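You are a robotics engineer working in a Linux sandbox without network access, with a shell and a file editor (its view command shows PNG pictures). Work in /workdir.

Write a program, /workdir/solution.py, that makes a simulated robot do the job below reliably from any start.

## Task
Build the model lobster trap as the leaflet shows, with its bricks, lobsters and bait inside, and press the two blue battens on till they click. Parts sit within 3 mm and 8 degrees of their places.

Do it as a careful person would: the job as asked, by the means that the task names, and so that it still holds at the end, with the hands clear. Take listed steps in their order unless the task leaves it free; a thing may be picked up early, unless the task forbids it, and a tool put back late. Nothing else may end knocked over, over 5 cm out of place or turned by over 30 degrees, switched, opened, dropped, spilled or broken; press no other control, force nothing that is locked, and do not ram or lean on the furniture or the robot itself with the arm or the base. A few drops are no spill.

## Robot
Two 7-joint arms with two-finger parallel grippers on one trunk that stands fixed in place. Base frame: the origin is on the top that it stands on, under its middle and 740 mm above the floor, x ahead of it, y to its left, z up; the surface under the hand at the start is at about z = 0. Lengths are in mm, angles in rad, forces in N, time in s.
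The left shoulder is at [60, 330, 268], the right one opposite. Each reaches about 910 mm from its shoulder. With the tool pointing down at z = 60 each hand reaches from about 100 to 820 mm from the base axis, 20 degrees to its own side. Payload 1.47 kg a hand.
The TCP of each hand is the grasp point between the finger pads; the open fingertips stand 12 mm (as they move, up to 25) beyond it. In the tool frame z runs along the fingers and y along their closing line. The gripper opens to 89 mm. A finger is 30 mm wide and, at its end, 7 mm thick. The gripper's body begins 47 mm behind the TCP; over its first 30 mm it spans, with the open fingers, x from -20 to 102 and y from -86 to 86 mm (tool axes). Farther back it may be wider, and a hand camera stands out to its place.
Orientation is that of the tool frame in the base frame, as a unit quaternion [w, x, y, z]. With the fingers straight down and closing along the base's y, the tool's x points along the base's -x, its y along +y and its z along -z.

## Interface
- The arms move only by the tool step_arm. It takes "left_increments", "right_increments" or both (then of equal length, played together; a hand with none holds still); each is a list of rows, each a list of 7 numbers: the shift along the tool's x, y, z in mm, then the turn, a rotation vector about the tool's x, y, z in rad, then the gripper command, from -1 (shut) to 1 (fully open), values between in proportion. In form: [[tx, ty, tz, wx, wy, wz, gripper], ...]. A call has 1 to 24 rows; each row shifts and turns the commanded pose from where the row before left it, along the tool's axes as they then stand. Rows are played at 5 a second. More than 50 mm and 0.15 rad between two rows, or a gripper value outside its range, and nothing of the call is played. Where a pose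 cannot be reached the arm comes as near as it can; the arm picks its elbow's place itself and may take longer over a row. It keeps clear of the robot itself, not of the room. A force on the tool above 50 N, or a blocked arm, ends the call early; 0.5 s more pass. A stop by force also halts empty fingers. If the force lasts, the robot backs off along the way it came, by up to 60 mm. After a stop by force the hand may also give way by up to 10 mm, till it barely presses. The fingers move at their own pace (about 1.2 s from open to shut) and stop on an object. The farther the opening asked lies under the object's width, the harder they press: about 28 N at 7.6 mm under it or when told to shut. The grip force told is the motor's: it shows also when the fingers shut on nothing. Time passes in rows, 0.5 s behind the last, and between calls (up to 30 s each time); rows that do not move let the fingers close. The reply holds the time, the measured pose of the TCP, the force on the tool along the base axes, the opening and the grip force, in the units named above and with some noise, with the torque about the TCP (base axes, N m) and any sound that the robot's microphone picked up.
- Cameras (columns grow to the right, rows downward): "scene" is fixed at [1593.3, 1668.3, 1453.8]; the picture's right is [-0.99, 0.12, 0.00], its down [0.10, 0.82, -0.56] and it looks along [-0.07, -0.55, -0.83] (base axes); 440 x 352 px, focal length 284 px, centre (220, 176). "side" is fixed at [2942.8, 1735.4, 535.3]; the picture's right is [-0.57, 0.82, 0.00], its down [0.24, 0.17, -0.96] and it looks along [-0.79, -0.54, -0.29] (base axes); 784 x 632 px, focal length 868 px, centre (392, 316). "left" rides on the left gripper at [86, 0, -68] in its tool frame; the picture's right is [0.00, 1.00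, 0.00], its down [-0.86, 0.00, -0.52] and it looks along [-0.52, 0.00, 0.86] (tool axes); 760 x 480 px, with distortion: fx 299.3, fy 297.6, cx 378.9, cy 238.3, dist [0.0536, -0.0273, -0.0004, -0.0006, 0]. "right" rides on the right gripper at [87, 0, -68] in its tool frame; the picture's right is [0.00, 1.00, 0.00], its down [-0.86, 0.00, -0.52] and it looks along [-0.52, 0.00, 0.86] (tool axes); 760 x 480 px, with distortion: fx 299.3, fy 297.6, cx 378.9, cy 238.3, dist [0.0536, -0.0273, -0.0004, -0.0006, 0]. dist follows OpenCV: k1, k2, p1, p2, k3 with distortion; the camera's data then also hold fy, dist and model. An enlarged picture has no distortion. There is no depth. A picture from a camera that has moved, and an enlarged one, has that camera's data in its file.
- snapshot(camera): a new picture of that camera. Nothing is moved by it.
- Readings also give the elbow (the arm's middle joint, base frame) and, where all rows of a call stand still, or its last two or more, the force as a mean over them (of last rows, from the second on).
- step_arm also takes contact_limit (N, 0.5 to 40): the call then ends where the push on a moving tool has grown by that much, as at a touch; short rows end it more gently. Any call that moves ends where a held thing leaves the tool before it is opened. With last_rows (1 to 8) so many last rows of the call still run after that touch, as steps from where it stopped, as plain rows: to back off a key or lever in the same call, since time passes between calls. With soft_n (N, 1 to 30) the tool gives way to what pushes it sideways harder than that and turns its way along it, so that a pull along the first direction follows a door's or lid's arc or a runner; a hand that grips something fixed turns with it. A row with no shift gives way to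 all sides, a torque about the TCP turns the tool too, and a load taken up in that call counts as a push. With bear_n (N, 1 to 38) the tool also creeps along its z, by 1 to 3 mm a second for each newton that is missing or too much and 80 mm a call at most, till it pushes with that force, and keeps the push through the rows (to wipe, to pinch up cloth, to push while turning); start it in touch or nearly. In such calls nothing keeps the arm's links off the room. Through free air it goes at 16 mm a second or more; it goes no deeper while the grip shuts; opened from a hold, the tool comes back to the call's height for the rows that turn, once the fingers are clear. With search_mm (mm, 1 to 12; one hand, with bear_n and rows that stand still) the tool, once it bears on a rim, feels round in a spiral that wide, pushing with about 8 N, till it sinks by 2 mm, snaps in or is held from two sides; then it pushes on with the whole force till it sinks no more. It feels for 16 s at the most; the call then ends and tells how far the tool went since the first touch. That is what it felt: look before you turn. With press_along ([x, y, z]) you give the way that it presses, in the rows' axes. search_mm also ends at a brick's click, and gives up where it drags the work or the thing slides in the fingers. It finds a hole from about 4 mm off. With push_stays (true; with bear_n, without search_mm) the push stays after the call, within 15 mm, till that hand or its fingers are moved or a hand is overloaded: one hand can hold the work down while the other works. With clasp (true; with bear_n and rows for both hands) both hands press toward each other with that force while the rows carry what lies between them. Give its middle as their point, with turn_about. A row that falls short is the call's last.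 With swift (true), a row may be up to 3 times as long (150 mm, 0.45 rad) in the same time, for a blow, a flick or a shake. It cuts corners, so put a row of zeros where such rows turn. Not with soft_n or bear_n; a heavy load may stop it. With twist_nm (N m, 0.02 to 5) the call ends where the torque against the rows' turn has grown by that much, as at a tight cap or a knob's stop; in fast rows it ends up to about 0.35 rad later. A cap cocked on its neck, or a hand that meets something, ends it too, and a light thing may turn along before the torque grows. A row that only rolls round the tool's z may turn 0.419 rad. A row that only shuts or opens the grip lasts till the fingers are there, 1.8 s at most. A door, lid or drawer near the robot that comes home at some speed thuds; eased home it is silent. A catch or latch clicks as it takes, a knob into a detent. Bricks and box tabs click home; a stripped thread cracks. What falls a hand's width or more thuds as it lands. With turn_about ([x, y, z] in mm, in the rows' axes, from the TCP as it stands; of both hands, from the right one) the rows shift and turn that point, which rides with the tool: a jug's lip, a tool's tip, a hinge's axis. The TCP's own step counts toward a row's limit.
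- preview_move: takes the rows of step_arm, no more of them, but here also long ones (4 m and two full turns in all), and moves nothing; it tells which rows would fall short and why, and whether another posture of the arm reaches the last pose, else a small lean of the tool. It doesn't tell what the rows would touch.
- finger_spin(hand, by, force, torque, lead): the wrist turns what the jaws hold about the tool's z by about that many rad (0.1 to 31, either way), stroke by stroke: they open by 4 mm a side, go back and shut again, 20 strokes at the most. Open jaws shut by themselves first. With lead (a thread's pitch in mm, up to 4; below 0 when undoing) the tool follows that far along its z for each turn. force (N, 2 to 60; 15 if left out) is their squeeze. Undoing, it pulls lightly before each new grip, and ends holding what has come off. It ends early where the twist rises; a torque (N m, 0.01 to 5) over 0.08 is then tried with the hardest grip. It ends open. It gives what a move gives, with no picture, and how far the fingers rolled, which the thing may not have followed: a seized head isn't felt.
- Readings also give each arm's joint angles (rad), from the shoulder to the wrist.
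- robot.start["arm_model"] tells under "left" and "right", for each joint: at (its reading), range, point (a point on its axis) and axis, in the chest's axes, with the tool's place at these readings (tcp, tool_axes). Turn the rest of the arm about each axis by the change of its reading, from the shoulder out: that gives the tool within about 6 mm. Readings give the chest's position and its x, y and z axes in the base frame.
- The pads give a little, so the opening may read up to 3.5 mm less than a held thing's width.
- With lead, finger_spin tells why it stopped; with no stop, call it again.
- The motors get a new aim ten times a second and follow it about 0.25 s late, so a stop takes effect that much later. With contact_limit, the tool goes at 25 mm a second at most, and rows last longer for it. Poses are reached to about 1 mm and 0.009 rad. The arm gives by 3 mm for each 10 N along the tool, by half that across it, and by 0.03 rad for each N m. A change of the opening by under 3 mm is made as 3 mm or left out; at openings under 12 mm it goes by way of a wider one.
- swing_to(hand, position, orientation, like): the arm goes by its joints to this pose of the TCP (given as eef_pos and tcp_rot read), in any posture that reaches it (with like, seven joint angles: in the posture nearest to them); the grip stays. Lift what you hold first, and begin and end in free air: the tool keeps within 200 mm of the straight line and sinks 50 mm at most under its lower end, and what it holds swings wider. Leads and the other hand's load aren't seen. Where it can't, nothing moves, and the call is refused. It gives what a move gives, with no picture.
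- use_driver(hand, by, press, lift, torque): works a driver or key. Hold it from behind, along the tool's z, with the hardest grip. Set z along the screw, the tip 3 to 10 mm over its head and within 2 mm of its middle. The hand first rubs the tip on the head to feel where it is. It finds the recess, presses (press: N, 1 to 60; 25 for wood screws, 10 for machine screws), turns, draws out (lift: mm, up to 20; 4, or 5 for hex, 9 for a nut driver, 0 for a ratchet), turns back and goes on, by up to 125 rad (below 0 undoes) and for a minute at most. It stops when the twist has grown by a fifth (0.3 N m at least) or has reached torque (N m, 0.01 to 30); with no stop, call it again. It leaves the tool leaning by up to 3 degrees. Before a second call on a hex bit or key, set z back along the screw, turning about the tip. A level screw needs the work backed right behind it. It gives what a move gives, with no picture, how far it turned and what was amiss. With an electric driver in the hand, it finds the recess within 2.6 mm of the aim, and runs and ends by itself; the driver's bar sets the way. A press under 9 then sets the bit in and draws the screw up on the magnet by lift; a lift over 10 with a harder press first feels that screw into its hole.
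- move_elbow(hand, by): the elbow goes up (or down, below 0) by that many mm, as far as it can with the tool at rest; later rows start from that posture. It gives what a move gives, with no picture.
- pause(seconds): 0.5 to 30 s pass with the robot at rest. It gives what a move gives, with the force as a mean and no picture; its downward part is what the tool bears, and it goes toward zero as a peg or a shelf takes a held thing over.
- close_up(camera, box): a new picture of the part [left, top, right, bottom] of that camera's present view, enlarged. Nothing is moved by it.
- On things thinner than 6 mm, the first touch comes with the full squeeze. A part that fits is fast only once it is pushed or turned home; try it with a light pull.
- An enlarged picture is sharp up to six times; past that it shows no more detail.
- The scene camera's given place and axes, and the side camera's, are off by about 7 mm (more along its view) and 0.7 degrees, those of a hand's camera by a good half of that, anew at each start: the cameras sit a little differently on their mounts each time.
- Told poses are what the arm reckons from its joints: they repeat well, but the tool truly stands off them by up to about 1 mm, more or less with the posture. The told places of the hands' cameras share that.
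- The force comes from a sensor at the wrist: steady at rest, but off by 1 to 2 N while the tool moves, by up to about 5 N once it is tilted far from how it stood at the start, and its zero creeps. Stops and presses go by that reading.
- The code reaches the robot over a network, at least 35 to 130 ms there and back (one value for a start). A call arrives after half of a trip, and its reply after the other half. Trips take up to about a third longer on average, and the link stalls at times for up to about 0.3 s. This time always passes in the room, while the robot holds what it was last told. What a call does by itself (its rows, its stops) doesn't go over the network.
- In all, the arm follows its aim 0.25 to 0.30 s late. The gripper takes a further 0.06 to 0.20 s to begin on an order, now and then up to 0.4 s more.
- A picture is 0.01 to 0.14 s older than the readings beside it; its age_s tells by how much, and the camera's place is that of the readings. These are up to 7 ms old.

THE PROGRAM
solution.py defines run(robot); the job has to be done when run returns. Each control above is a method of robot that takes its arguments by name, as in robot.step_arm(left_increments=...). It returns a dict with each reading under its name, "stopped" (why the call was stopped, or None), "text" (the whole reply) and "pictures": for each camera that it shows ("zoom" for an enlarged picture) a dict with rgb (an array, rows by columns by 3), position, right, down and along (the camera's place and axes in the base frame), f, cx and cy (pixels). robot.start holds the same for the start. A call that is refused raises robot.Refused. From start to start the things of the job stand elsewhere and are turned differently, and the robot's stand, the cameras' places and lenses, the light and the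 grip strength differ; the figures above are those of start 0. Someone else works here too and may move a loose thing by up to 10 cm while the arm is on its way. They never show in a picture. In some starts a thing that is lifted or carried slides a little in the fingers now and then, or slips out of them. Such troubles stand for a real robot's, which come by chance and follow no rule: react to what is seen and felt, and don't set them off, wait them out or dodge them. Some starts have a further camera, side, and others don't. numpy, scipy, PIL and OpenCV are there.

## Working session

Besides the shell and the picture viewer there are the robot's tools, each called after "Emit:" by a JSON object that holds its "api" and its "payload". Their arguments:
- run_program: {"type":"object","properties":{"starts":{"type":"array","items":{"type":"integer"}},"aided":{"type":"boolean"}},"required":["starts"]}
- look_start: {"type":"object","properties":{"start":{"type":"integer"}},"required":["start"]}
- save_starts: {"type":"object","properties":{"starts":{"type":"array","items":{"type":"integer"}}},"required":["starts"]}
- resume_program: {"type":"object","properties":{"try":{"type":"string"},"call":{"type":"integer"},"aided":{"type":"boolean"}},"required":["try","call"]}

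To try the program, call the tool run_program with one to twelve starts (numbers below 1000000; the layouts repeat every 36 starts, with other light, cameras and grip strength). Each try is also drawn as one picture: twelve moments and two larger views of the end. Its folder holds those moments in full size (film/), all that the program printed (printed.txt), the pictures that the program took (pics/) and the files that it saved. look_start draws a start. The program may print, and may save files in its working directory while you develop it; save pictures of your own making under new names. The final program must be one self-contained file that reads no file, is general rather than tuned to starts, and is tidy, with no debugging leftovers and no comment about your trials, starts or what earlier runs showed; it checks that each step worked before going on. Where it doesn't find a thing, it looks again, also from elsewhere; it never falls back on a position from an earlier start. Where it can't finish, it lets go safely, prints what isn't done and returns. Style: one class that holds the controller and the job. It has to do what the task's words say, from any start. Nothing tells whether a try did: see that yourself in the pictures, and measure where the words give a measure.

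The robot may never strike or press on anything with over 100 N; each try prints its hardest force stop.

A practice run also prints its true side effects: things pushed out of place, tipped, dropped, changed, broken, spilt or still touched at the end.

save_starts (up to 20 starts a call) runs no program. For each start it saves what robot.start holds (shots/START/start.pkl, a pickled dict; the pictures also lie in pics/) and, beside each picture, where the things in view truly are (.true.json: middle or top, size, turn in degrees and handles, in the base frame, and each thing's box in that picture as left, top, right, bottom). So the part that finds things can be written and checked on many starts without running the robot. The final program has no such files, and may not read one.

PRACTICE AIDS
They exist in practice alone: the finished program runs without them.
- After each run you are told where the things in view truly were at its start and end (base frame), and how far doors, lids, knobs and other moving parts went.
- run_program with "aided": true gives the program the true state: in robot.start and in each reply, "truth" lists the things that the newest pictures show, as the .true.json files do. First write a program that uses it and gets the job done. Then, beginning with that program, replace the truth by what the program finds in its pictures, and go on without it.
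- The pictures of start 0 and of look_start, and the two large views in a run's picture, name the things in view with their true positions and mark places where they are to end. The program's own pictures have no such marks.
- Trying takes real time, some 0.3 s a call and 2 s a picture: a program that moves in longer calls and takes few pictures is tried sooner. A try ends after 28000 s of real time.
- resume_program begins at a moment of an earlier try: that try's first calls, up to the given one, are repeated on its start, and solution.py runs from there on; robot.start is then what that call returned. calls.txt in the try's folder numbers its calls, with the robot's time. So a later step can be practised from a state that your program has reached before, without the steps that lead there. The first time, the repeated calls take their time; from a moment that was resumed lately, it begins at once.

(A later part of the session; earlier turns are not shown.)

View /workdir/runs/047_start2021/film.png

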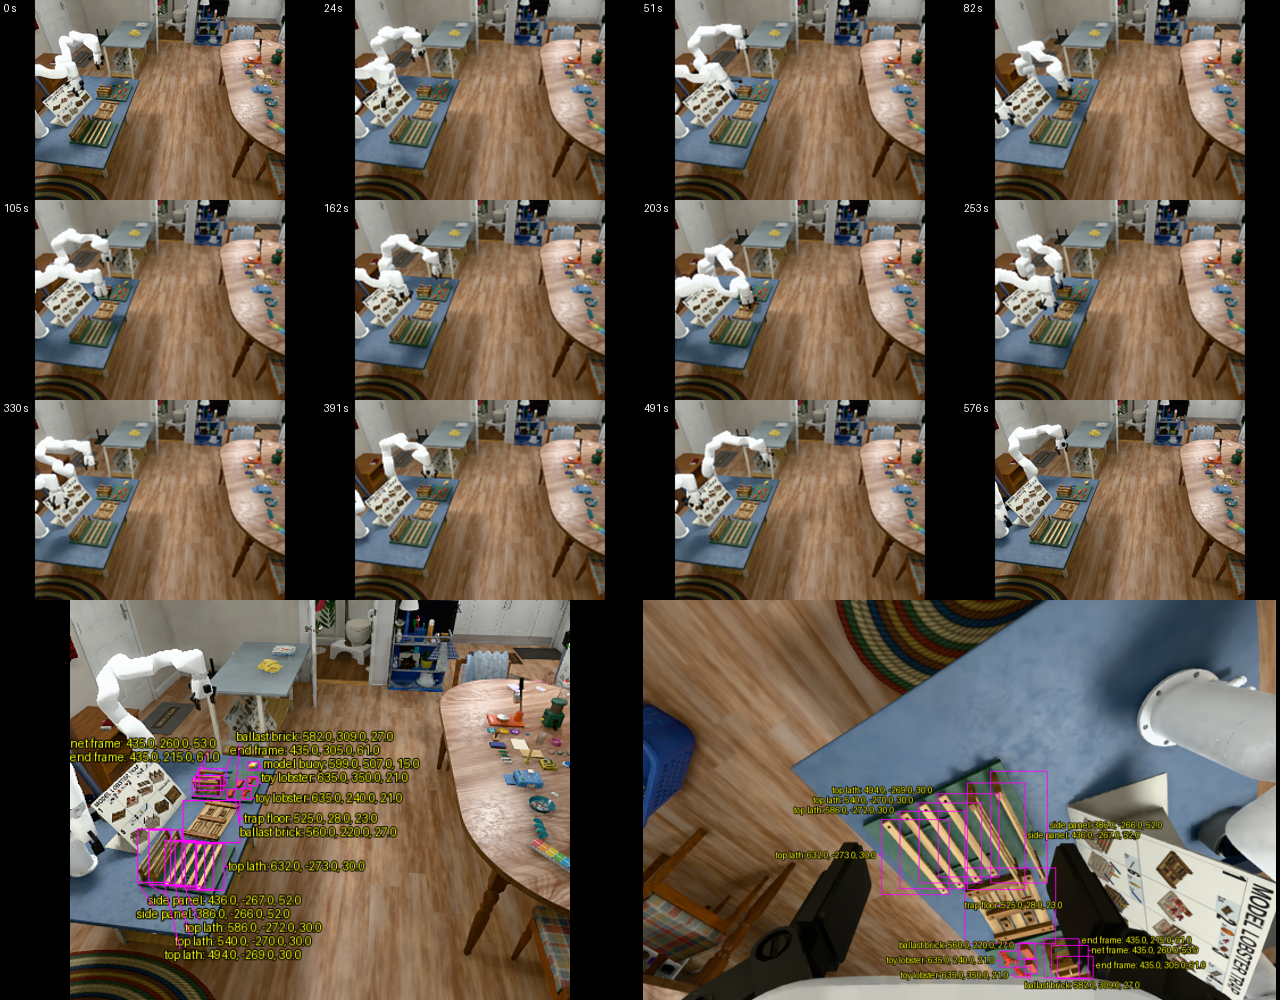

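```bash
cd /workdir && python - <<'E'
import cv2,numpy as np
ims=[cv2.imread(f'runs/047_start2021/pics/{n:03d}_zoom.png') for n in (85,86,88,89,95,96)]
for im,n in zip(ims,(85,86,88,89,95,96)): cv2.putText(im,str(n),(5,25),0,.8,(0,255,255),2)
ims=[cv2.resize(i,(760,480)) for i in ims]
cv2.imwrite('v/b2021.png',np.vstack([np.hstack(ims[k:k+2]) for k in (0,2,4)]))
E
```

```text
(no output)
```

View /workdir/v/b2021.png

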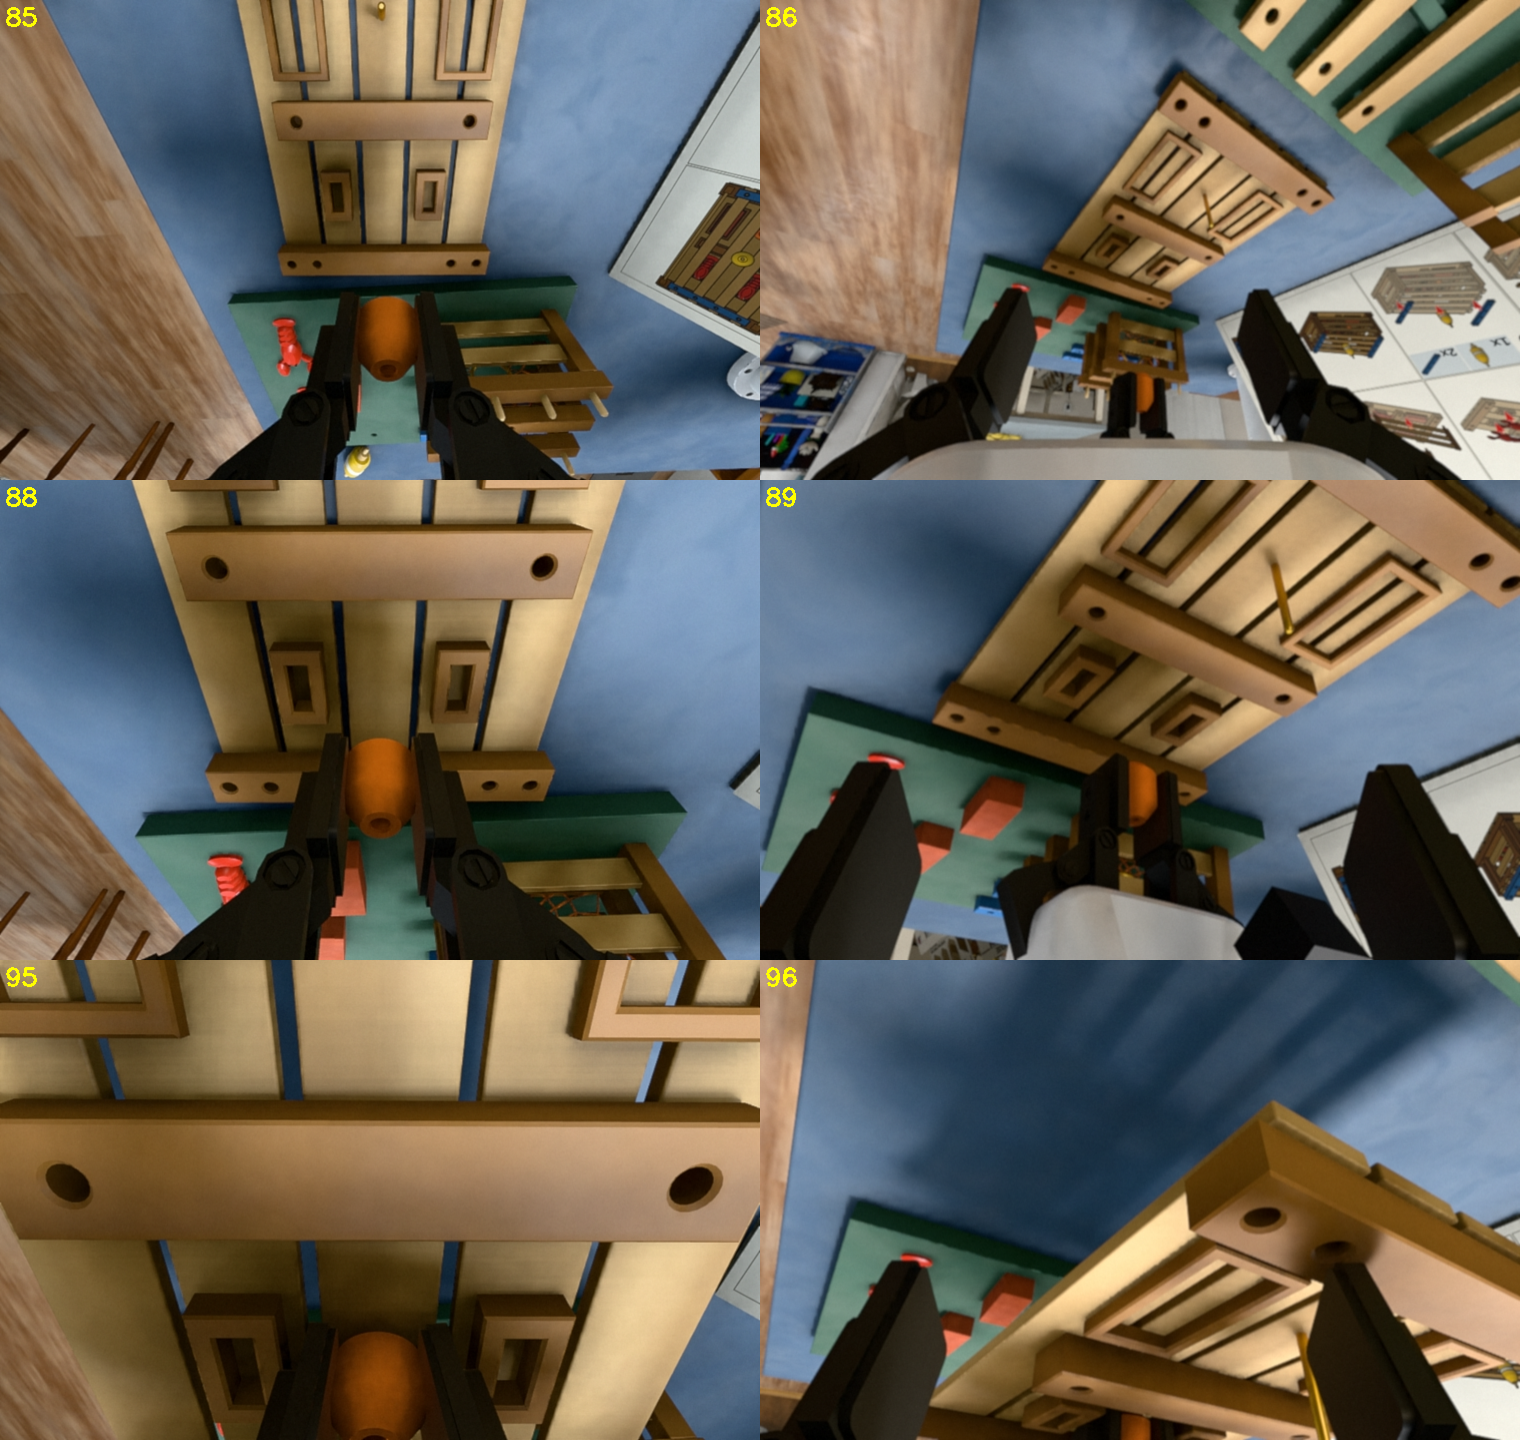

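```bash
cd /workdir && ls && ls runs | tail -30 && ls runs/047_start2021 && cat runs/047_start2021/printed.txt | head -30
```

```text
__pycache__
acc.py
aud.py
bs.sh
build.py
cols.pkl
colstat.py
cr.py
cs.py
cs2.py
dev.py
e1.py
e2.py
e3.py
e4.py
e5.py
e6.py
e7.py
e8.py
exp1.py
final_047.py
grid.py
keep
keep.sh
lg.sh
meas_floor.py
meas_parts.py
measure.py
mont.py
mv.sh
old_geom.py
pics
refit.py
rp.py
runlist.txt
runs
shots
slips.py
sm.sh
solution.py
src
src_012
src_015
src_019
src_023
src_024
src_025
src_032
src_034
src_035
src_039
src_045
src_046
st.sh
start0
sub.py
t1.py
t10.py
t11.py
t12.py
t13.py
t14.py
t15.py
t16.py
t17.py
t18.py
t19.py
t2.py
t20.py
t21.py
t22.py
t23.py
t24.py
t25.py
t26.py
t27.py
t28.py
t29.py
t3.py
t30.py
t31.py
t32.py
t33.py
t34.py
t35.py
t36.py
t37.py
t38.py
t39.py
t39.sh
t4.py
t40.py
t41.py
t42.py
t43.py
t44.py
t5.py
t50.py
t51.py
t52.py
t53.py
t54.py
t55.py
t56.py
t57.py
t58.py
t59.py
t6.py
t60.py
t60.sh
t61.py
t62.py
t63.py
t64.py
t65.py
t66.py
t67.py
t68.py
t69.py
t7.py
t70.py
t71.py
t72.py
t8.py
t9.py
t_all.py
t_arm.py
t_col.py
t_col2.py
t_col3.py
t_fall.py
t_fetch.py
t_plan.py
t_short.py
t_stock.py
t_survey.py
top.py
tr.py
truthsum.py
truthsum2.py
v
xlib.py
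045_start340
045_start341
045_start342
045_start343
045_start344
045_start345
046_start339
046_start346
046_start347
046_start348
046_start349
046_start350
046_start351
046_start352
046_start353
046_start354
046_start355
046_start356
047_start2016
047_start2017
047_start2018
047_start2019
047_start2020
047_start2021
047_start2022
047_start2023
047_start2024
047_start2025
047_start2049
047_start2050
calls.txt
film
film.png
pics
printed.txt
solution.py
Stopped because one bead isn't to be found. Not fitted: bead, lobster, lobster, brick, brick, side panel, side panel, end frame, end frame, net frame, lath, lath, lath, lath, buoy, batten, batten.
```

```bash
cd /workdir && sed -n 380,600p src/f_job.py
```

```text
        view.hand, view.pose, view.cast = hand, twisted(view.told, self.mount[hand]), self.cast[hand]
        return view

    def viewpoints(self, hand, point, distances, elevations, others):
        """The poses from which a hand's camera can look at a point, with the arm's joint angles and leeway there."""
        tools = np.array([looking(point, distance, heading, np.radians(elevation), 0.1) for distance in distances
                          for elevation in elevations for heading in np.arange(18) * np.pi / 9])
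        joints, room = postures(self.arm[hand], tools)
        clear, apart, off = self.margins(hand, tools, joints, self.surroundings(), others)
        good = (room > 0.25) & (clear > 25) & (apart > 35) & (off > 15)
        return tools[good], joints[good], room[good]

    def inspect(self, point, radius, count=3, hands=None):
        """Views of a spot from several sides, taken by the hand that gets round it best."""
        others = self.balls(self.load.hand, self.joints(self.load.hand)[None])[0] if self.load else np.zeros((1, 4))
        for farther, elevation in ((1, 62), (1.3, 50), (1.6, 72)):
            options = {hand: self.viewpoints(hand, point, [farther * max(280, 1.8 * radius)], [elevation], others)
                       for hand in hands or HANDS if not self.carries(hand)}
            hand = max(options, key=lambda each: len(options[each][0]) + np.tanh(HANDS[each] * point[1] / 200) * 4)
            tools, joints, _ = options[hand]
            if len(tools) > 2:
                break
        order = np.argsort(joints[:, 6] * (1 if self.joints(hand)[6] < 0 else -1))
        self.opening[hand], views = OPEN, []
        for k in sorted({int((n + 0.5) * len(order) / count) for n in range(count)}) if len(order) else ():
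            with suppress(NoWay):
                self.travel(hand, tools[order[k]])
                views.append(self.look(hand, point + circle(radius, 12)))
        return views

    def overview(self):
        """Views of the whole table from high above."""
        views = []
        for hand in HANDS:
            self.opening[hand] = OPEN
            self.rise(hand, 360)
        tours = {hand: [looking(np.array([500, side * 270, 0]), 520, np.radians(-side * heading), np.radians(70), 0.1)
                        for heading in (35, 120, 210, 300)] for hand, side in HANDS.items()}
        for hand in sorted(HANDS, key=lambda each: -HANDS[each] * self.aim[each][1, 3]):
            self.swing(hand, tours[hand][0])
        for hand in HANDS:
            for tool in tours[hand]:
                self.travel(hand, tool)
                views.append(self.look(hand))
            self.cast[hand][:] = colour_cast(views[-len(tours[hand]):])
            self.park(hand)
        return views

    def calibrate(self, views):
        """Learns from views of the floor how the two cameras sit on their mounts."""
        form, where, sights = self.assembly, self.floor.pose, []
        for view in views:
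            others = self.screens(where[:3, 3], *self.built())
            fit = fit_pose(form, where, [view], others, doubt(where, 6, 0.5, 0.012, 0.002))
            fit = fit_pose(form, fit.pose, [view], others, doubt(where, 1.5, 2, 0.004, 0.006))
            if fit.count > 200 and fit.share > 0.4:
                fit.pose = view.told @ invert(view.pose) @ fit.pose
                sights.append((view.hand, view.told, fit))
        if len({hand for hand, _, _ in sights}) < 2:
            raise Setback("the cameras don't both show the trap's floor")
        self.mount, where = mount_errors(sights, where)
        self.move_floor(where)
        for view in views:
            view.pose = twisted(view.told, self.mount[view.hand])

    def inset(self, point):
        """How far a point lies inside the table's outline."""
        return cv2.pointPolygonTest(np.float32(self.table), (float(point[0]), float(point[1])), True)

    def in_trap(self, point, margin=0):
        return (np.abs(apply(invert(self.floor.pose), point)) < np.abs(self.assembly.corners).max(0) + margin)[:2].all()

    def touches_trap(self, thing):
        return any(self.in_trap(point, 15) for point in apply(thing.pose, thinned(thing.sort.skin, 100)))

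    def area_round(self, point, radius):
        """The part of the table round a point."""
        disc = np.float32((point + circle(radius, 12))[:, :2])
        size, outline = cv2.intersectConvexConvex(disc, np.float32(self.table))
        return outline.reshape(-1, 2) if size > radius ** 2 / 2 else disc

    def find_floor(self, views, area, least=0.3):
        """Looks for the trap in an area and tells whether it is there."""
        fits = locate(kind("floor", self.assembly, usual=[pose()]), 1, views, area, [])
        if not fits or fits[0].share < least:
            return False
        self.floor = self.floor or self.note(KINDS["floor"], fits[0].pose)
        self.move_floor(fits[0].pose)
        return True

    def missing(self, name):
        return STOCK[name] - sum(thing.sort.name == name for thing in self.things)

    def gather(self, scenes, names, least=SEEN, fallen=False):
        """Looks in scenes (views, area) for the missing things of these names. Gives the doubtful finds."""
        added, finds = True, []
        while added:
            others, added, finds = [(form, where, 0) for form, where in self.bodies()], [], []
            for sort in map(KINDS.get, names):
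                for views, area in [scene for scene in scenes if scene[0] and self.missing(sort.name)]:
                    fits = [fit for fit in locate(sort, self.missing(sort.name), views, area, others)
                            if not self.in_trap(apply(fit.pose, sort.shape.middle))]
                    if fallen and sort.seats and not (fits and grade(fits[0]) > SURE + 0.1):
                        fits += locate_fallen(sort, views, area, others)
                    finds += [(sort, fit) for fit in fits if self.inset(apply(fit.pose, sort.shape.middle)) > 10]
            finds.sort(key=lambda find: -grade(find[1]))
            for sort, fit in finds:
                if self.missing(sort.name) and grade(fit) > (SURE if added else least) and \
                        not overlap(sort.shape, fit.pose, added):
                    added.append((sort.shape, self.note(sort, fit.pose, fallen).pose))
        return [Record(sort=sort, pose=fit.pose) for sort, fit in finds if sort.seats and grade(fit) > GONE]

    def survey(self):
        """Finds the trap's floor, the trays, the leaflet and the parts."""
        self.forget(self.loose())
        wide = self.overview()
        self.table = table_outline(wide, REACH)
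        if not self.find_floor(wide, self.table):
            raise Setback("the trap's floor isn't to be seen")
        self.calibrate(wide)
        self.gather([(wide, self.table)], FIXTURES)
        self.calibrate(wide + [view for hand in HANDS for view in self.inspect(middle_of(self.floor), 160, 2, [hand])])
        self.bare_table = plan_view(wide, REACH, 0, ("table",))[..., 2] > 0.1
        scenes = [(self.inspect(middle_of(tray), 230), self.area_round(middle_of(tray), 340))
                  for tray in self.loose("tray")]
        self.forget(self.loose("tray"))
        self.gather(scenes, PARTS)
        self.gather(scenes, ("tray",))
        self.gather([(wide, self.table)], ("tray",))

    def review(self, point, radius=200, count=3, least=SURE):
        """Looks afresh at all that stands round a point, and more closely at a doubtful find."""
        point = np.r_[point[:2], 20]
        views = self.inspect(point, radius, count)
        if not views:
            return
        scenes = [(views, self.area_round(point, radius + 60))]
        if np.linalg.norm((middle_of(self.floor) - point)[:2]) < radius + 50:
            fit = self.fit_trap(views, 3, self.floor.pose)
            wider = self.area_round(point, radius + 150)
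            if fit.share > 0.5 or not self.find_floor(views, wider, max(fit.share + 0.1, 0.4)):
                self.move_floor(fit.pose if fit.share > 0.35 else self.floor.pose)
        near = [thing for thing in self.loose() if np.linalg.norm((middle_of(thing) - point)[:2]) < radius]
        gone = [thing for thing in near
                if not (self.refind(thing, views) if thing.stray else self.refit(thing, views, 2))]
        self.forget(gone)
        self.gather(scenes, FIXTURES)
        for thing in gone:
            if thing.sort.name in FIXTURES and self.missing(thing.sort.name):
                self.things.append(thing)
        doubtful = self.gather(scenes, PARTS, least, True)
        if doubtful and least == SURE:
            self.review(middle_of(doubtful[0]), doubtful[0].sort.shape.radius + 55, 4, (SEEN + SURE) / 2)
        if self.jostled and least == SURE and self.in_trap(point):
            self.audit(views)

    def fit_seated(self, thing, start, views):
        form = thing.sort.shape
        return fit_pose(form, start, views, self.screens(middle_of(thing), thing),
                        doubt(start, 2, 2.5, 2 / form.radius, 3 / form.radius, form.middle))

    def audit(self, views):
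        """Once nothing loose can lie on the trap: forgets the fitted parts that two looks don't show in their seats."""
        def sits(part, sights):
            fit = self.fit_seated(part, part.pose, sights)
            shift = apply(fit.pose, part.sort.shape.middle) - middle_of(part)
            return not sights or (grade(fit) > GONE and np.linalg.norm(shift) < 4)

        if any(map(self.missing, PARTS)) or any(self.touches_trap(thing) for thing in self.loose() if thing.sort.seats):
            return
        for thing in self.fitted():
            if not (clicked_home(thing) or self.lying_over(thing, thing.pose) or sits(thing, views)
                    or sits(thing, self.inspect(middle_of(thing), thing.sort.shape.radius + 55, 4))):
                self.set_seat(thing, None)
                self.forget([thing])
        self.jostled = False

    def refit(self, thing, views, shift):
        """Corrects a standing thing's place from views, and tells whether they show it there."""
        fit = fit_pose(thing.sort.shape, thing.pose, views, self.screens(middle_of(thing), thing),
                       standing_doubt(thing.sort, thing.pose, shift, views))
        if grade(fit) > SEEN:
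            thing.pose = fit.pose
        return grade(fit) > SEEN

    def refind(self, thing, views):
        """The same for a thing that may have shifted or tipped in any way."""
        form, others = thing.sort.shape, self.screens(middle_of(thing), thing)
        fit = settle(thing.sort, fit_pose(form, thing.pose, views, others, free_doubt(form, 3)), views, others)
        thing.pose = fit.pose
        return grade(fit) > SURE

    def search(self, name):
        """Looks all over the table, from near the last trouble outward, till no part of a name is missing."""
        spots = [np.array([x, y, 0.0]) for x in (270, 560) for y in (-460, -150, 150, 460) if self.inset((x, y)) > -100]
        for count in (3, 4):
            for spot in sorted(spots, key=lambda each: np.linalg.norm(each - self.focus)):
                if self.missing(name):
                    self.review(spot, count=count)
        if self.missing(name):
            raise DeadEnd(f"one {name} isn't to be found")

    # ------------------------------------------------------------ choosing how to move a part

    def stance(self, thing, where, among=None, gone=()):
        grounds = grounds_at(self.bodies(thing, *gone), apply(where, thing.sort.shape.middle))
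        return stance(thing.sort, where, grounds, self.tall(), self.arm, self.shunned, among)

    def grippable(self, thing, where, among=None, gone=()):
        there = self.stance(thing, where, among, gone)
        return any(transfers(thing.sort, there, there, HANDS))

    def table_room(self, thing):
        """For each cell of the table, how far it is from anything but one thing; the way to the edge counts half."""
        rows, columns = self.bare_table.shape
        heights = relief(self.bodies(thing) + [(TRUNK, pose())], REACH.min(0) + 760, 760, CELL, 0).heights
        empty = self.bare_table.T & (heights[:columns, :rows] == 0)
        inside = cv2.fillConvexPoly(np.uint8(0 * self.bare_table), np.int32((self.table - REACH.min(0)) / CELL), 1).T
        room, inset = (cv2.distanceTransform(np.uint8(mask), cv2.DIST_L2, 5) * CELL for mask in (empty, inside))
        return np.minimum(room, 5 + inset / 2)
```

```bash
cd /workdir && cat build.py && cat src/z_dev.py && sed -n 60,90p runs/047_start2021/calls.txt | cut -c1-260
```

```text
"build.py [final | until=NAME | state=PATH | drop=a,b]"
import sys,base64,re
a=dict(x.split('=') if '=' in x else (x,1) for x in sys.argv[1:])
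s=''.join(open('/workdir/src/'+f+'.py').read() for f in 'a_geom b_parts c_arm d_sight e_plan f_job'.split())
if 'final' not in a:
    st={int(re.search(r'state(\d+)',f)[1]):base64.b64encode(open(f,'rb').read()).decode() for f in a['state'].split(',')} if 'state' in a else None
    s+='\nUNTIL=%r\nSTATE=%r\nCALL0=%d\nDROP=%r\nOFFSET=%s\nLIMIT=%s\n'%(a.get('until'),st,0,[x for x in a.get('drop','').split(',') if x],a.get('offset',0),a.get('limit',150 if st else 760))+open('/workdir/src/z_dev.py').read()
compile(s,'solution.py','exec'); open('/workdir/solution.py','w').write(s); print(len(s.splitlines()),'lines')


# ---- dev tail
import pickle as _pk, time as _t, traceback as _tb, resource as _rs, os as _os
cv2.setNumThreads(1)
np.set_printoptions(precision=2, suppress=True, linewidth=200)
_L = open('log.txt', 'w'); _F = open('fits.pkl', 'wb'); _P = _pk.Pickler(_F); _S = Record(calls=0, pics=0, depth=0, t=0, T0=_t.time(), fits=0, quiet=0)
def _log(*a):
    print('%d %.0f %.0f %.0f' % (_S.calls + CALL0, _S.t, _t.process_time(), _t.time() - _S.T0), ' ' * _S.depth, *a, file=_L, flush=True)
def _name(form):
    return next((n for n, k in KINDS.items() if k.shape is form), 'trap')
_fit = fit_pose
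def fit_pose(form, start, views, others, sigma):
    f = _fit(form, start, views, others, sigma)
    if not _S.quiet:
        _P.dump((form, start, [(v.n, v.pose, v.cast) for v in views], list(others), sigma, f)); _F.flush()
        d = apply(f.pose, form.middle) - apply(start, form.middle)
        _log('#%d' % _S.fits, _name(form), [v.n for v in views], 'sh %.2f ti %.2f n %d' % (f.share, f.tint, f.count), 'd', d, 'deg', np.degrees(turn_vector(f.pose[:3, :3] @ start[:3, :3].T)))
        _S.fits += 1
    return f
def _finder(inner, label):
    def outer(sort, *a):
        _S.quiet += 1; r = inner(sort, *a); _S.quiet -= 1; views = a[-3]
        if r: _P.dump((sort.shape, r[0].pose, [(v.n, v.pose, v.cast) for v in views], list(a[-1]), a[-2], r[0])); _F.flush(); _S.fits += 1
        _log(label, '#%d' % (_S.fits - 1) if r else '', sort.name, [v.n for v in views], ' '.join('%.2f/%.2f%s' % (f.share, f.tint, apply(f.pose, sort.shape.middle).round()) for f in r[:STOCK.get(sort.name, 1) + 1]))
        return r
    return outer
locate, locate_fallen = _finder(locate, 'locate'), _finder(locate_fallen, 'fallen')
_view_of = view_of
def view_of(picture, blockers):
    v = _view_of(picture, blockers); v.n = _S.pics; _S.pics += 1
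    _P.dump(Record(n=v.n, picture={k: x for k, x in picture.items() if k != 'rgb'}, blockers=blockers)); _F.flush()
    return v
def _traced(name):
    inner = getattr(TrapBuilder, name)
    def outer(self, *a, **k):
        _log(name, *[x if isinstance(x, (str, int, float)) else getattr(x, 'name', None) or (x[:3, 3] if getattr(x, 'shape', 0) == (4, 4) else x if getattr(x, 'shape', 0) == (3,) else '') for x in a]); _S.depth += 1
        try:
            return inner(self, *a, **k)
        except Exception as e:
            if not getattr(e, 'told', 0): _log('SETBACK', e if isinstance(e, (Setback, DeadEnd)) else _tb.format_exc()); e.told = 1
            raise
        finally:
            _S.depth -= 1
    setattr(TrapBuilder, name, outer)
for _n in 'survey review search fetch pick hand_over handover detour insert lower press confirm watch park swing inspect release set_down recover stand_back audit clear_away lay_down make_room shove shoving'.split():
    _traced(_n)
class Dev(TrapBuilder):
    dropping = None
    def call(self, control, **a):
        class Spy:
            Refused = robot_.Refused
            def __getattr__(_, name):
                def go(**a):
                    try: r = getattr(robot_, name)(**a)
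                    except robot_.Refused: _S.calls += 1; raise
                    self.readings.update(r); self.told(name, a, r); return r
                return go
        self.robot = Spy()
        if _S.calls > LIMIT: _log('LIMIT'); raise KeyboardInterrupt
        return super().call(control, **a)
    def told(self, control, a, r):
        _S.calls += 1; _S.t = r.get('time_s', _S.t)
        extra = [l for l in r['text'].split('\n') if not l.startswith(('time_s', 'left_', 'right_', 'chest', 'left joints allow', 'right joints allow', 'hardest press'))]
        if control == 'close_up':
            if r.get('truth'): _pk.dump(r['truth'], open('truth%d.pkl' % _S.pics, 'wb'))
            if any(l.startswith('heard') for l in extra): _log('> look', extra)
        else:
            h = a.get('hand') or ('left' if 'left_increments' in a else 'right')
            _log('>', control[:4], h[0], len(a.get(h + '_increments', ())), a.get('contact_limit', a.get('by', '')), np.array(r[h + '_eef_pos']), 'e', twist_between(self.aim[h], self.tool(h))[:3].round(1), 'F', np.array(r[h + '_ft_force']), 'g', r[h + '_finger_gap'], 'q3 %.2f q7 %.2f' % tuple(self.joints(h)[[2, 6]]), 'L%.0f' % ball_gap(link_balls(self.arm[h], self.joints(h)[None])[:, 1:], self.tall())[0], ' | '.join(extra).replace('the force on the tool changed by as much as was asked; the commanded pose now lies on the row\'s line, as far along as the tool got', 'TOUCH')[:300])
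    def calibrate(self, views):
        _S.quiet += 1
        try: super().calibrate(views)
        finally: _S.quiet -= 1
        _log('mount', *[m * (1, 1, 1, 1e3, 1e3, 1e3) for m in self.mount.values()], middle_of(self.floor), *self.cast.values())
    def choose(self, sort, goal):
        r = super().choose(sort, goal)
        if not r: _log('plan none'); return r
        thing, plans, final = r
        for p in plans: _log('plan', p.hand, round(p.cost, 2), p.width, p.opening, middle_of(thing), 'z', p.tool[:3, 2], 'to', apply(p.goal, sort.shape.middle), 'z', (p.goal @ p.hold)[:3, 2], final)
        return thing, plans, final
    def insert(self):
        if DROP and DROP[0].isdigit(): DROP[:] = np.random.default_rng(int(abs(self.floor.pose[0, 3]) * 1000)).choice(PARTS[1:], int(DROP[0]), replace=False).tolist(); _log('TO DROP', DROP)
        if self.load.thing.sort.name in DROP:
            DROP.remove(self.load.thing.sort.name); self.dropping = np.random.default_rng(int(abs(self.floor.pose[0, 3]) * 100) + len(DROP)).uniform(0.2, 0.8)
        return super().insert()
    def lower(self, goal, feel_round):
        return super().lower(shifted(goal, turn(Z * _S.calls) @ X * OFFSET * 0 + turn(Z * len(self.built())) @ X * OFFSET), feel_round)
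    def play(self, hand, path, **options):
        if self.dropping and self.carries(hand):
            k = int(self.dropping * len(path)) + 1; self.dropping = None; _log('FORCED DROP')
            super().play(hand, path[:k], **options); self.set_fingers(hand, self.load.width + 8); self.set_fingers(hand, 0)
        return super().play(hand, path, **options)
    def state(self):
        return dict(things=[(t.sort.name, t.pose, t.seat, t.stray, t.sort is SIDED_BATTEN) for t in self.things], mount=self.mount, aim=self.aim, opening=self.opening, bare=np.packbits(self.bare_table), bshape=self.bare_table.shape, table=self.table, cast=self.cast,
                    lens={h: {k: (v if k != 'rgb' else v.shape) for k, v in l.items()} for h, l in self.lens.items()}, arm=self.arm, readings={k: v for k, v in self.readings.items() if k.startswith(('left_', 'right_'))})
    def survey(self):
        if STATE is None: super().survey()
    def hindrances(self, thing, *a):
        r = super().hindrances(thing, *a)
        _log('HINDRANCES', thing.sort.name, r and [(e.sort.name, middle_of(e)) for e in r])
        return r
    def way_out(self, thing, plan):
        r = super().way_out(thing, plan)
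        if r.any(): _log('WAYOUT', r)
        return r
    def secure(self, thing, seat):
        super().secure(thing, seat); _log('DONE', thing.sort.name)
    def advance(self):
        if not self.load: _pk.dump(self.state(), open('state%d.pkl' % (_S.calls + CALL0), 'wb')); _log('STATE', _S.calls + CALL0, 'rss', _rs.getrusage(0).ru_maxrss >> 10)
        if UNTIL in [sort.name for sort, _ in self.open_seats()[:1]]: raise KeyboardInterrupt
        super().advance()
def run(robot):
    global robot_, CALL0
    robot_ = robot
    if STATE is None: b = Dev(robot)
    else:
        CALL0, s = min([(k, _pk.loads(__import__('base64').b64decode(v))) for k, v in STATE.items()], key=lambda e: sum(np.abs(np.subtract(e[1]['readings'][h + '_eef_pos'], robot.start[h + '_eef_pos'])).sum() for h in HANDS)); b = Dev.__new__(Dev)
        b.readings, b.arm, b.mount, b.aim, b.opening, b.load = dict(robot.start), s['arm'], s['mount'], s['aim'], s['opening'], None
        b.lens = {h: dict(l, rgb=np.zeros(l['rgb'], np.uint8)) for h, l in s['lens'].items()}
        b.bare_table = np.unpackbits(s['bare'])[:np.prod(s['bshape'])].reshape(s['bshape']) > 0
        b.table, b.cast, b.focus, b.shunned, b.clicked, b.jostled = s['table'], s['cast'], MEETING, [], False, False
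        b.things = [Record(sort=SIDED_BATTEN if t[4:] == (True,) else KINDS[t[0]], pose=t[1], seat=None if t[2] is None else min(KINDS[t[0]].seats, key=lambda e: np.linalg.norm((e - t[2])[:2, 3])), stray=t[3:4] == (True,)) for t in s['things']]; b.floor = next(t for t in b.things if t.sort.name == 'floor')
        b.pushed = np.zeros(3); b.assembly = joined([(t.sort.shape, invert(b.floor.pose) @ t.pose) for t in b.built()])
    try: b.build()
    except KeyboardInterrupt: pass
    except Exception: _log(_tb.format_exc()); print(_tb.format_exc()[-600:])
    _log('END rss', _rs.getrusage(0).ru_maxrss >> 10)
60 181.1 s step_arm
61 183.8 s step_arm
62 184.8 s step_arm
63 189.8 s swing_to
64 192.5 s step_arm
65 192.5 s close_up
66 192.6 s close_up
67 196.9 s step_arm
68 196.9 s close_up
69 197.0 s close_up
70 198.4 s step_arm
71 202.8 s step_arm
72 204.0 s step_arm
73 207.1 s step_arm
74 207.1 s close_up
75 207.2 s close_up
76 208.4 s step_arm
77 209.4 s step_arm
78 212.3 s step_arm
79 212.3 s close_up
80 216.9 s step_arm
81 221.8 s step_arm
82 221.8 s close_up
83 226.1 s step_arm
84 226.1 s close_up
85 233.3 s step_arm
86 233.4 s close_up
87 238.2 s step_arm
88 238.3 s close_up
89 243.1 s step_arm
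90 243.2 s close_up
```

```bash
cd /workdir && sed -n 380,540p src/d_sight.py
```

```text
        if np.linalg.norm(apply(place, body.middle) - apply(where, form.middle)) < body.radius + form.radius:
            depth = depth_in(body.solids, apply(invert(place), points))
            if (depth > 1.5).mean() > share or (depth > -2).mean() > 0.6 or (body is form and depth[0] > 0):
                return True
    return False


def standing_doubt(sort, where, shift, views, loose=False):
    """The sigma of a thing on the table. It takes two views to tell its height; a loose thing may also lean."""
    spin = 0 if sort.round and abs(where[2, 2]) > 0.9 else min(1.3 * shift / sort.shape.radius, 0.2)
    rise, tilt = (4, min(7 / sort.shape.radius, 0.25)) if loose else (1 if views[1:] else 0.3, 0.004)
    return doubt(where, shift, rise, spin, tilt, sort.shape.middle)


def free_doubt(form, shift):
    """The sigma of a shape whose points may be off by about a distance in any way."""
    sigma = np.diag(np.r_[np.full(3, shift), np.minimum(shift / spread_of(form), 0.25)])
    sigma[:3, 3:] = np.cross(form.middle, sigma[3:, 3:]).T
    return sigma


def held_doubt(sort, tool, held, slide, aside):
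    """The sigma of a part that may have slid down between the pads, or aside; held is its pose in the tool's axes."""
    wobble = 0.04 if sort.name == "lobster" else 0.01
    pitch = max(slide, aside) * min(1.5 / sort.shape.radius, 0.025)
    ways = np.array([Z, tool[2, :3] * (1, 0, 1)]) * slide
    scales = np.diag([0, 0, 0, wobble, pitch, wobble])
    scales[:3, :3] = np.linalg.cholesky(np.diag([aside, 0.6, 0.5]) ** 2 + ways.T @ ways / 2)
    return doubt(held, 1, 1, 1, 1, invert(held)[:3, 3]) @ scales


def grade(fit):
    return fit.share + 0.4 * min(fit.tint, 1.5 * fit.share)


def best_rival(sort, fit, views, others):
    """Also tries the poses that look much like a fit: a block slid or rolled, another part the other way up."""
    form, centre = sort.shape, sort.shape.edges[:, :3].mean(0)

    def best(moves):
        starts = [fit.pose @ pose(centre) @ move @ pose(-centre) for move in moves]
        fits = [fit] + [fit_pose(form, start, views, others, free_doubt(form, 3)) for start in starts]
        return max(fits, key=lambda each: grade(each) + 0.008 * len(moves) * (each is fit))

    block = len(sort.flips) == 4 and fit.tint > 0.5
    if block and form.radius > 60 and 0.1 < fit.share < 0.5:
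        fit = best([pose(X * side * slide) for side in SIDES for slide in range(10, 60, 10)])
    if block and 0.3 < fit.share < 0.8:
        fit = best([pose(axes=turn(X * k * np.pi / 6)) for k in range(1, 6)])
    return best([pose(axes=turn(X * np.pi))]) if len(form.solids) > 1 and fit.share > 0.3 else fit


def settle(sort, fit, views, others):
    """A freely fitted part, refitted as lying in one of its resting ways where the views allow that."""
    fit = best_rival(sort, fit, views, others)
    middle, options = apply(fit.pose, sort.shape.middle), []
    for rest in sort.usual + sort.rests:
        for flip in sort.flips:
            axes = (fit.pose @ flip)[:3, :3]
            if sort.round and abs(rest[2, 2]) < 0.5:
                axes = axes @ turn(Z * (np.arctan2(axes[2, 1], axes[2, 0]) - np.arctan2(rest[2, 1], rest[2, 0])))
            up = axes @ rest[2, :3]
            height = apply(rest, sort.shape.middle)[2]
            if up[2] > 0.97 and abs(height - middle[2]) < 4:
                axes = turn(unit(np.cross(up, Z)) * np.arccos(min(up[2], 1))) @ axes
                options.append((up[2], pose(np.r_[middle[:2], height] - axes @ sort.shape.middle, axes)))
    if options:
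        start = max(options, key=lambda option: option[0])[1]
        flat = fit_pose(sort.shape, start, views, others, standing_doubt(sort, start, 1.5, views))
        if grade(flat) > grade(fit) - 0.04:
            return flat
    return fit


def period_of(sort, rest):
    """The turn about the vertical after which a resting thing looks the same again; 0 if it always does."""
    if sort.round and abs(rest[2, 2]) > 0.9:
        return 0
    likes = ((rest @ flip @ invert(rest))[:3, :3] for flip in sort.flips)
    return np.pi if any(np.allclose(axes, turn(Z * np.pi), atol=0.01) for axes in likes) else 2 * np.pi


def locate(sort, count, views, area, others):
    """The best fits of up to count things of a sort that lie in a usual way and run into none of the other bodies."""
    form, starts = sort.shape, []
    blur, shift = (0.6, 3.5 if sort.round else 2.4) if sort.seats else (1.8, 13)
    for rest in sort.usual:
        picked = []
        for score, where in sightings(form, rest, period_of(sort, rest), views, area, 3 * count + 6, blur)[:300]:
            if all(pose_gap(sort, where, earlier) > 8 + 0.1 * form.radius for _, earlier in picked):
                if not overlap(form, where, others):
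                    picked.append((score, where))
                    if len(picked) == 2 * count + 2:
                        break
        starts += picked
    loose, fits = form.radius < 75 and form.colours != WOOD, []
    for _, where in sorted(starts, key=lambda start: -start[0])[:3 * count + 3]:
        fit = fit_pose(form, where, views, others, standing_doubt(sort, where, shift, views, loose))
        fits.append(settle(sort, fit, views, others) if loose else fit)
    return best_apart(sort, fits, views, others)


def peg_mismatch(sort, where, views, others):
    """How clearly the views show the other sort of frame in a frame's place. The sorts differ by the pegs on top."""
    if sort.name not in ("end frame", "net frame"):
        return 0
    pegs = fit_pose(PEG_ROW, where, views, others + [(KINDS["net frame"].shape, where, 0)],
                    doubt(where, 0.3, 0.3, 0.002, 0.002))
    surplus = (pegs.share - 0.4) * min(pegs.count / 100, 1)
    return max(surplus if sort.name == "net frame" else -surplus, 0)


def best_apart(sort, fits, views, others):
    """The fits that run neither into the other bodies nor into better fits, the best first.
    A part that shows very clearly may have pushed a body aside."""
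    form, chosen = sort.shape, []
    for fit in fits:
        fit.share -= peg_mismatch(sort, fit.pose, views, others)
    for fit in sorted(fits, key=grade, reverse=True):
        share = 0.25 if fit.share > 0.7 else 0.02
        if not overlap(form, fit.pose, others + [(form, earlier.pose) for earlier in chosen], share):
            chosen.append(fit)
    return chosen


# ---------------------------------------------------------------- finding a part that has fallen

def as_seen(body, views, others):
    """A body as the views show it, since a standing wooden one leans in its holes when something lies against it."""
    form, where, growth = body
    if form.colours != WOOD or form.corners[:, 2].min() > -1:
        return body
    fit = fit_pose(form, where, views, [each for each in others if each is not body], doubt(where, 1, 0.5, 0.005, 0.05))
    return form, fit.pose if fit.share > 0.5 and fit.count > 100 else where, growth


def unexplained(view, form, area, others):
    """A view's edge field and the share of a shape's colour, ever more shrunk, without what other bodies account for.
    What lies before a body of that colour, the leaflet's drawings or the area's border counts less."""
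    kept, shaded = (np.full(view.smooth.shape[:2], value, np.float32) for value in (1, 0.3))
    inside = np.pad(area + 30 * unit(area.mean(0) - area), ((0, 0), (0, 1)))
    cv2.fillConvexPoly(shaded, cv2.convexHull(project(view, inside)[0].astype(np.int32)), 1)
    for body, where, _ in others:
        index = visible_edges(view, body, where, [each for each in others if each[1] is not where], 3000)
        pixels, depth = project(view, apply(where, body.edges[index, :3]))
        for pixel, radius in zip(np.rint(pixels).astype(int).tolist(), 2.2 * view.f / depth):
            cv2.circle(kept, pixel, int(radius + 0.5), 0, -1)
        for part in body.solids if set(body.colours) & {*form.colours, "paper"} else ():
            pixels, depth = project(view, apply(where, part.corners))
            if depth.min() > 20:
                cv2.fillConvexPoly(shaded, cv2.convexHull(np.int32(pixels)), 0.3 if body.hue == ("paper",) else 0.6)
    colour = colour_map(view, form.colours) * shaded * free_pixels(view) / 255
    maps = [np.dstack([edge_map(view, 0) * (kept * cv2.dilate(colour, np.ones((5, 5))))[..., None], colour])]
    for _ in range(5):
        maps.append(cv2.pyrDown(maps[-1]))
    return maps


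def spread_of(form):
    """How far (mm) a shape's points move for a turn of one radian about each of its axes."""
    spread = form.edges[:, :3].var(0)
```

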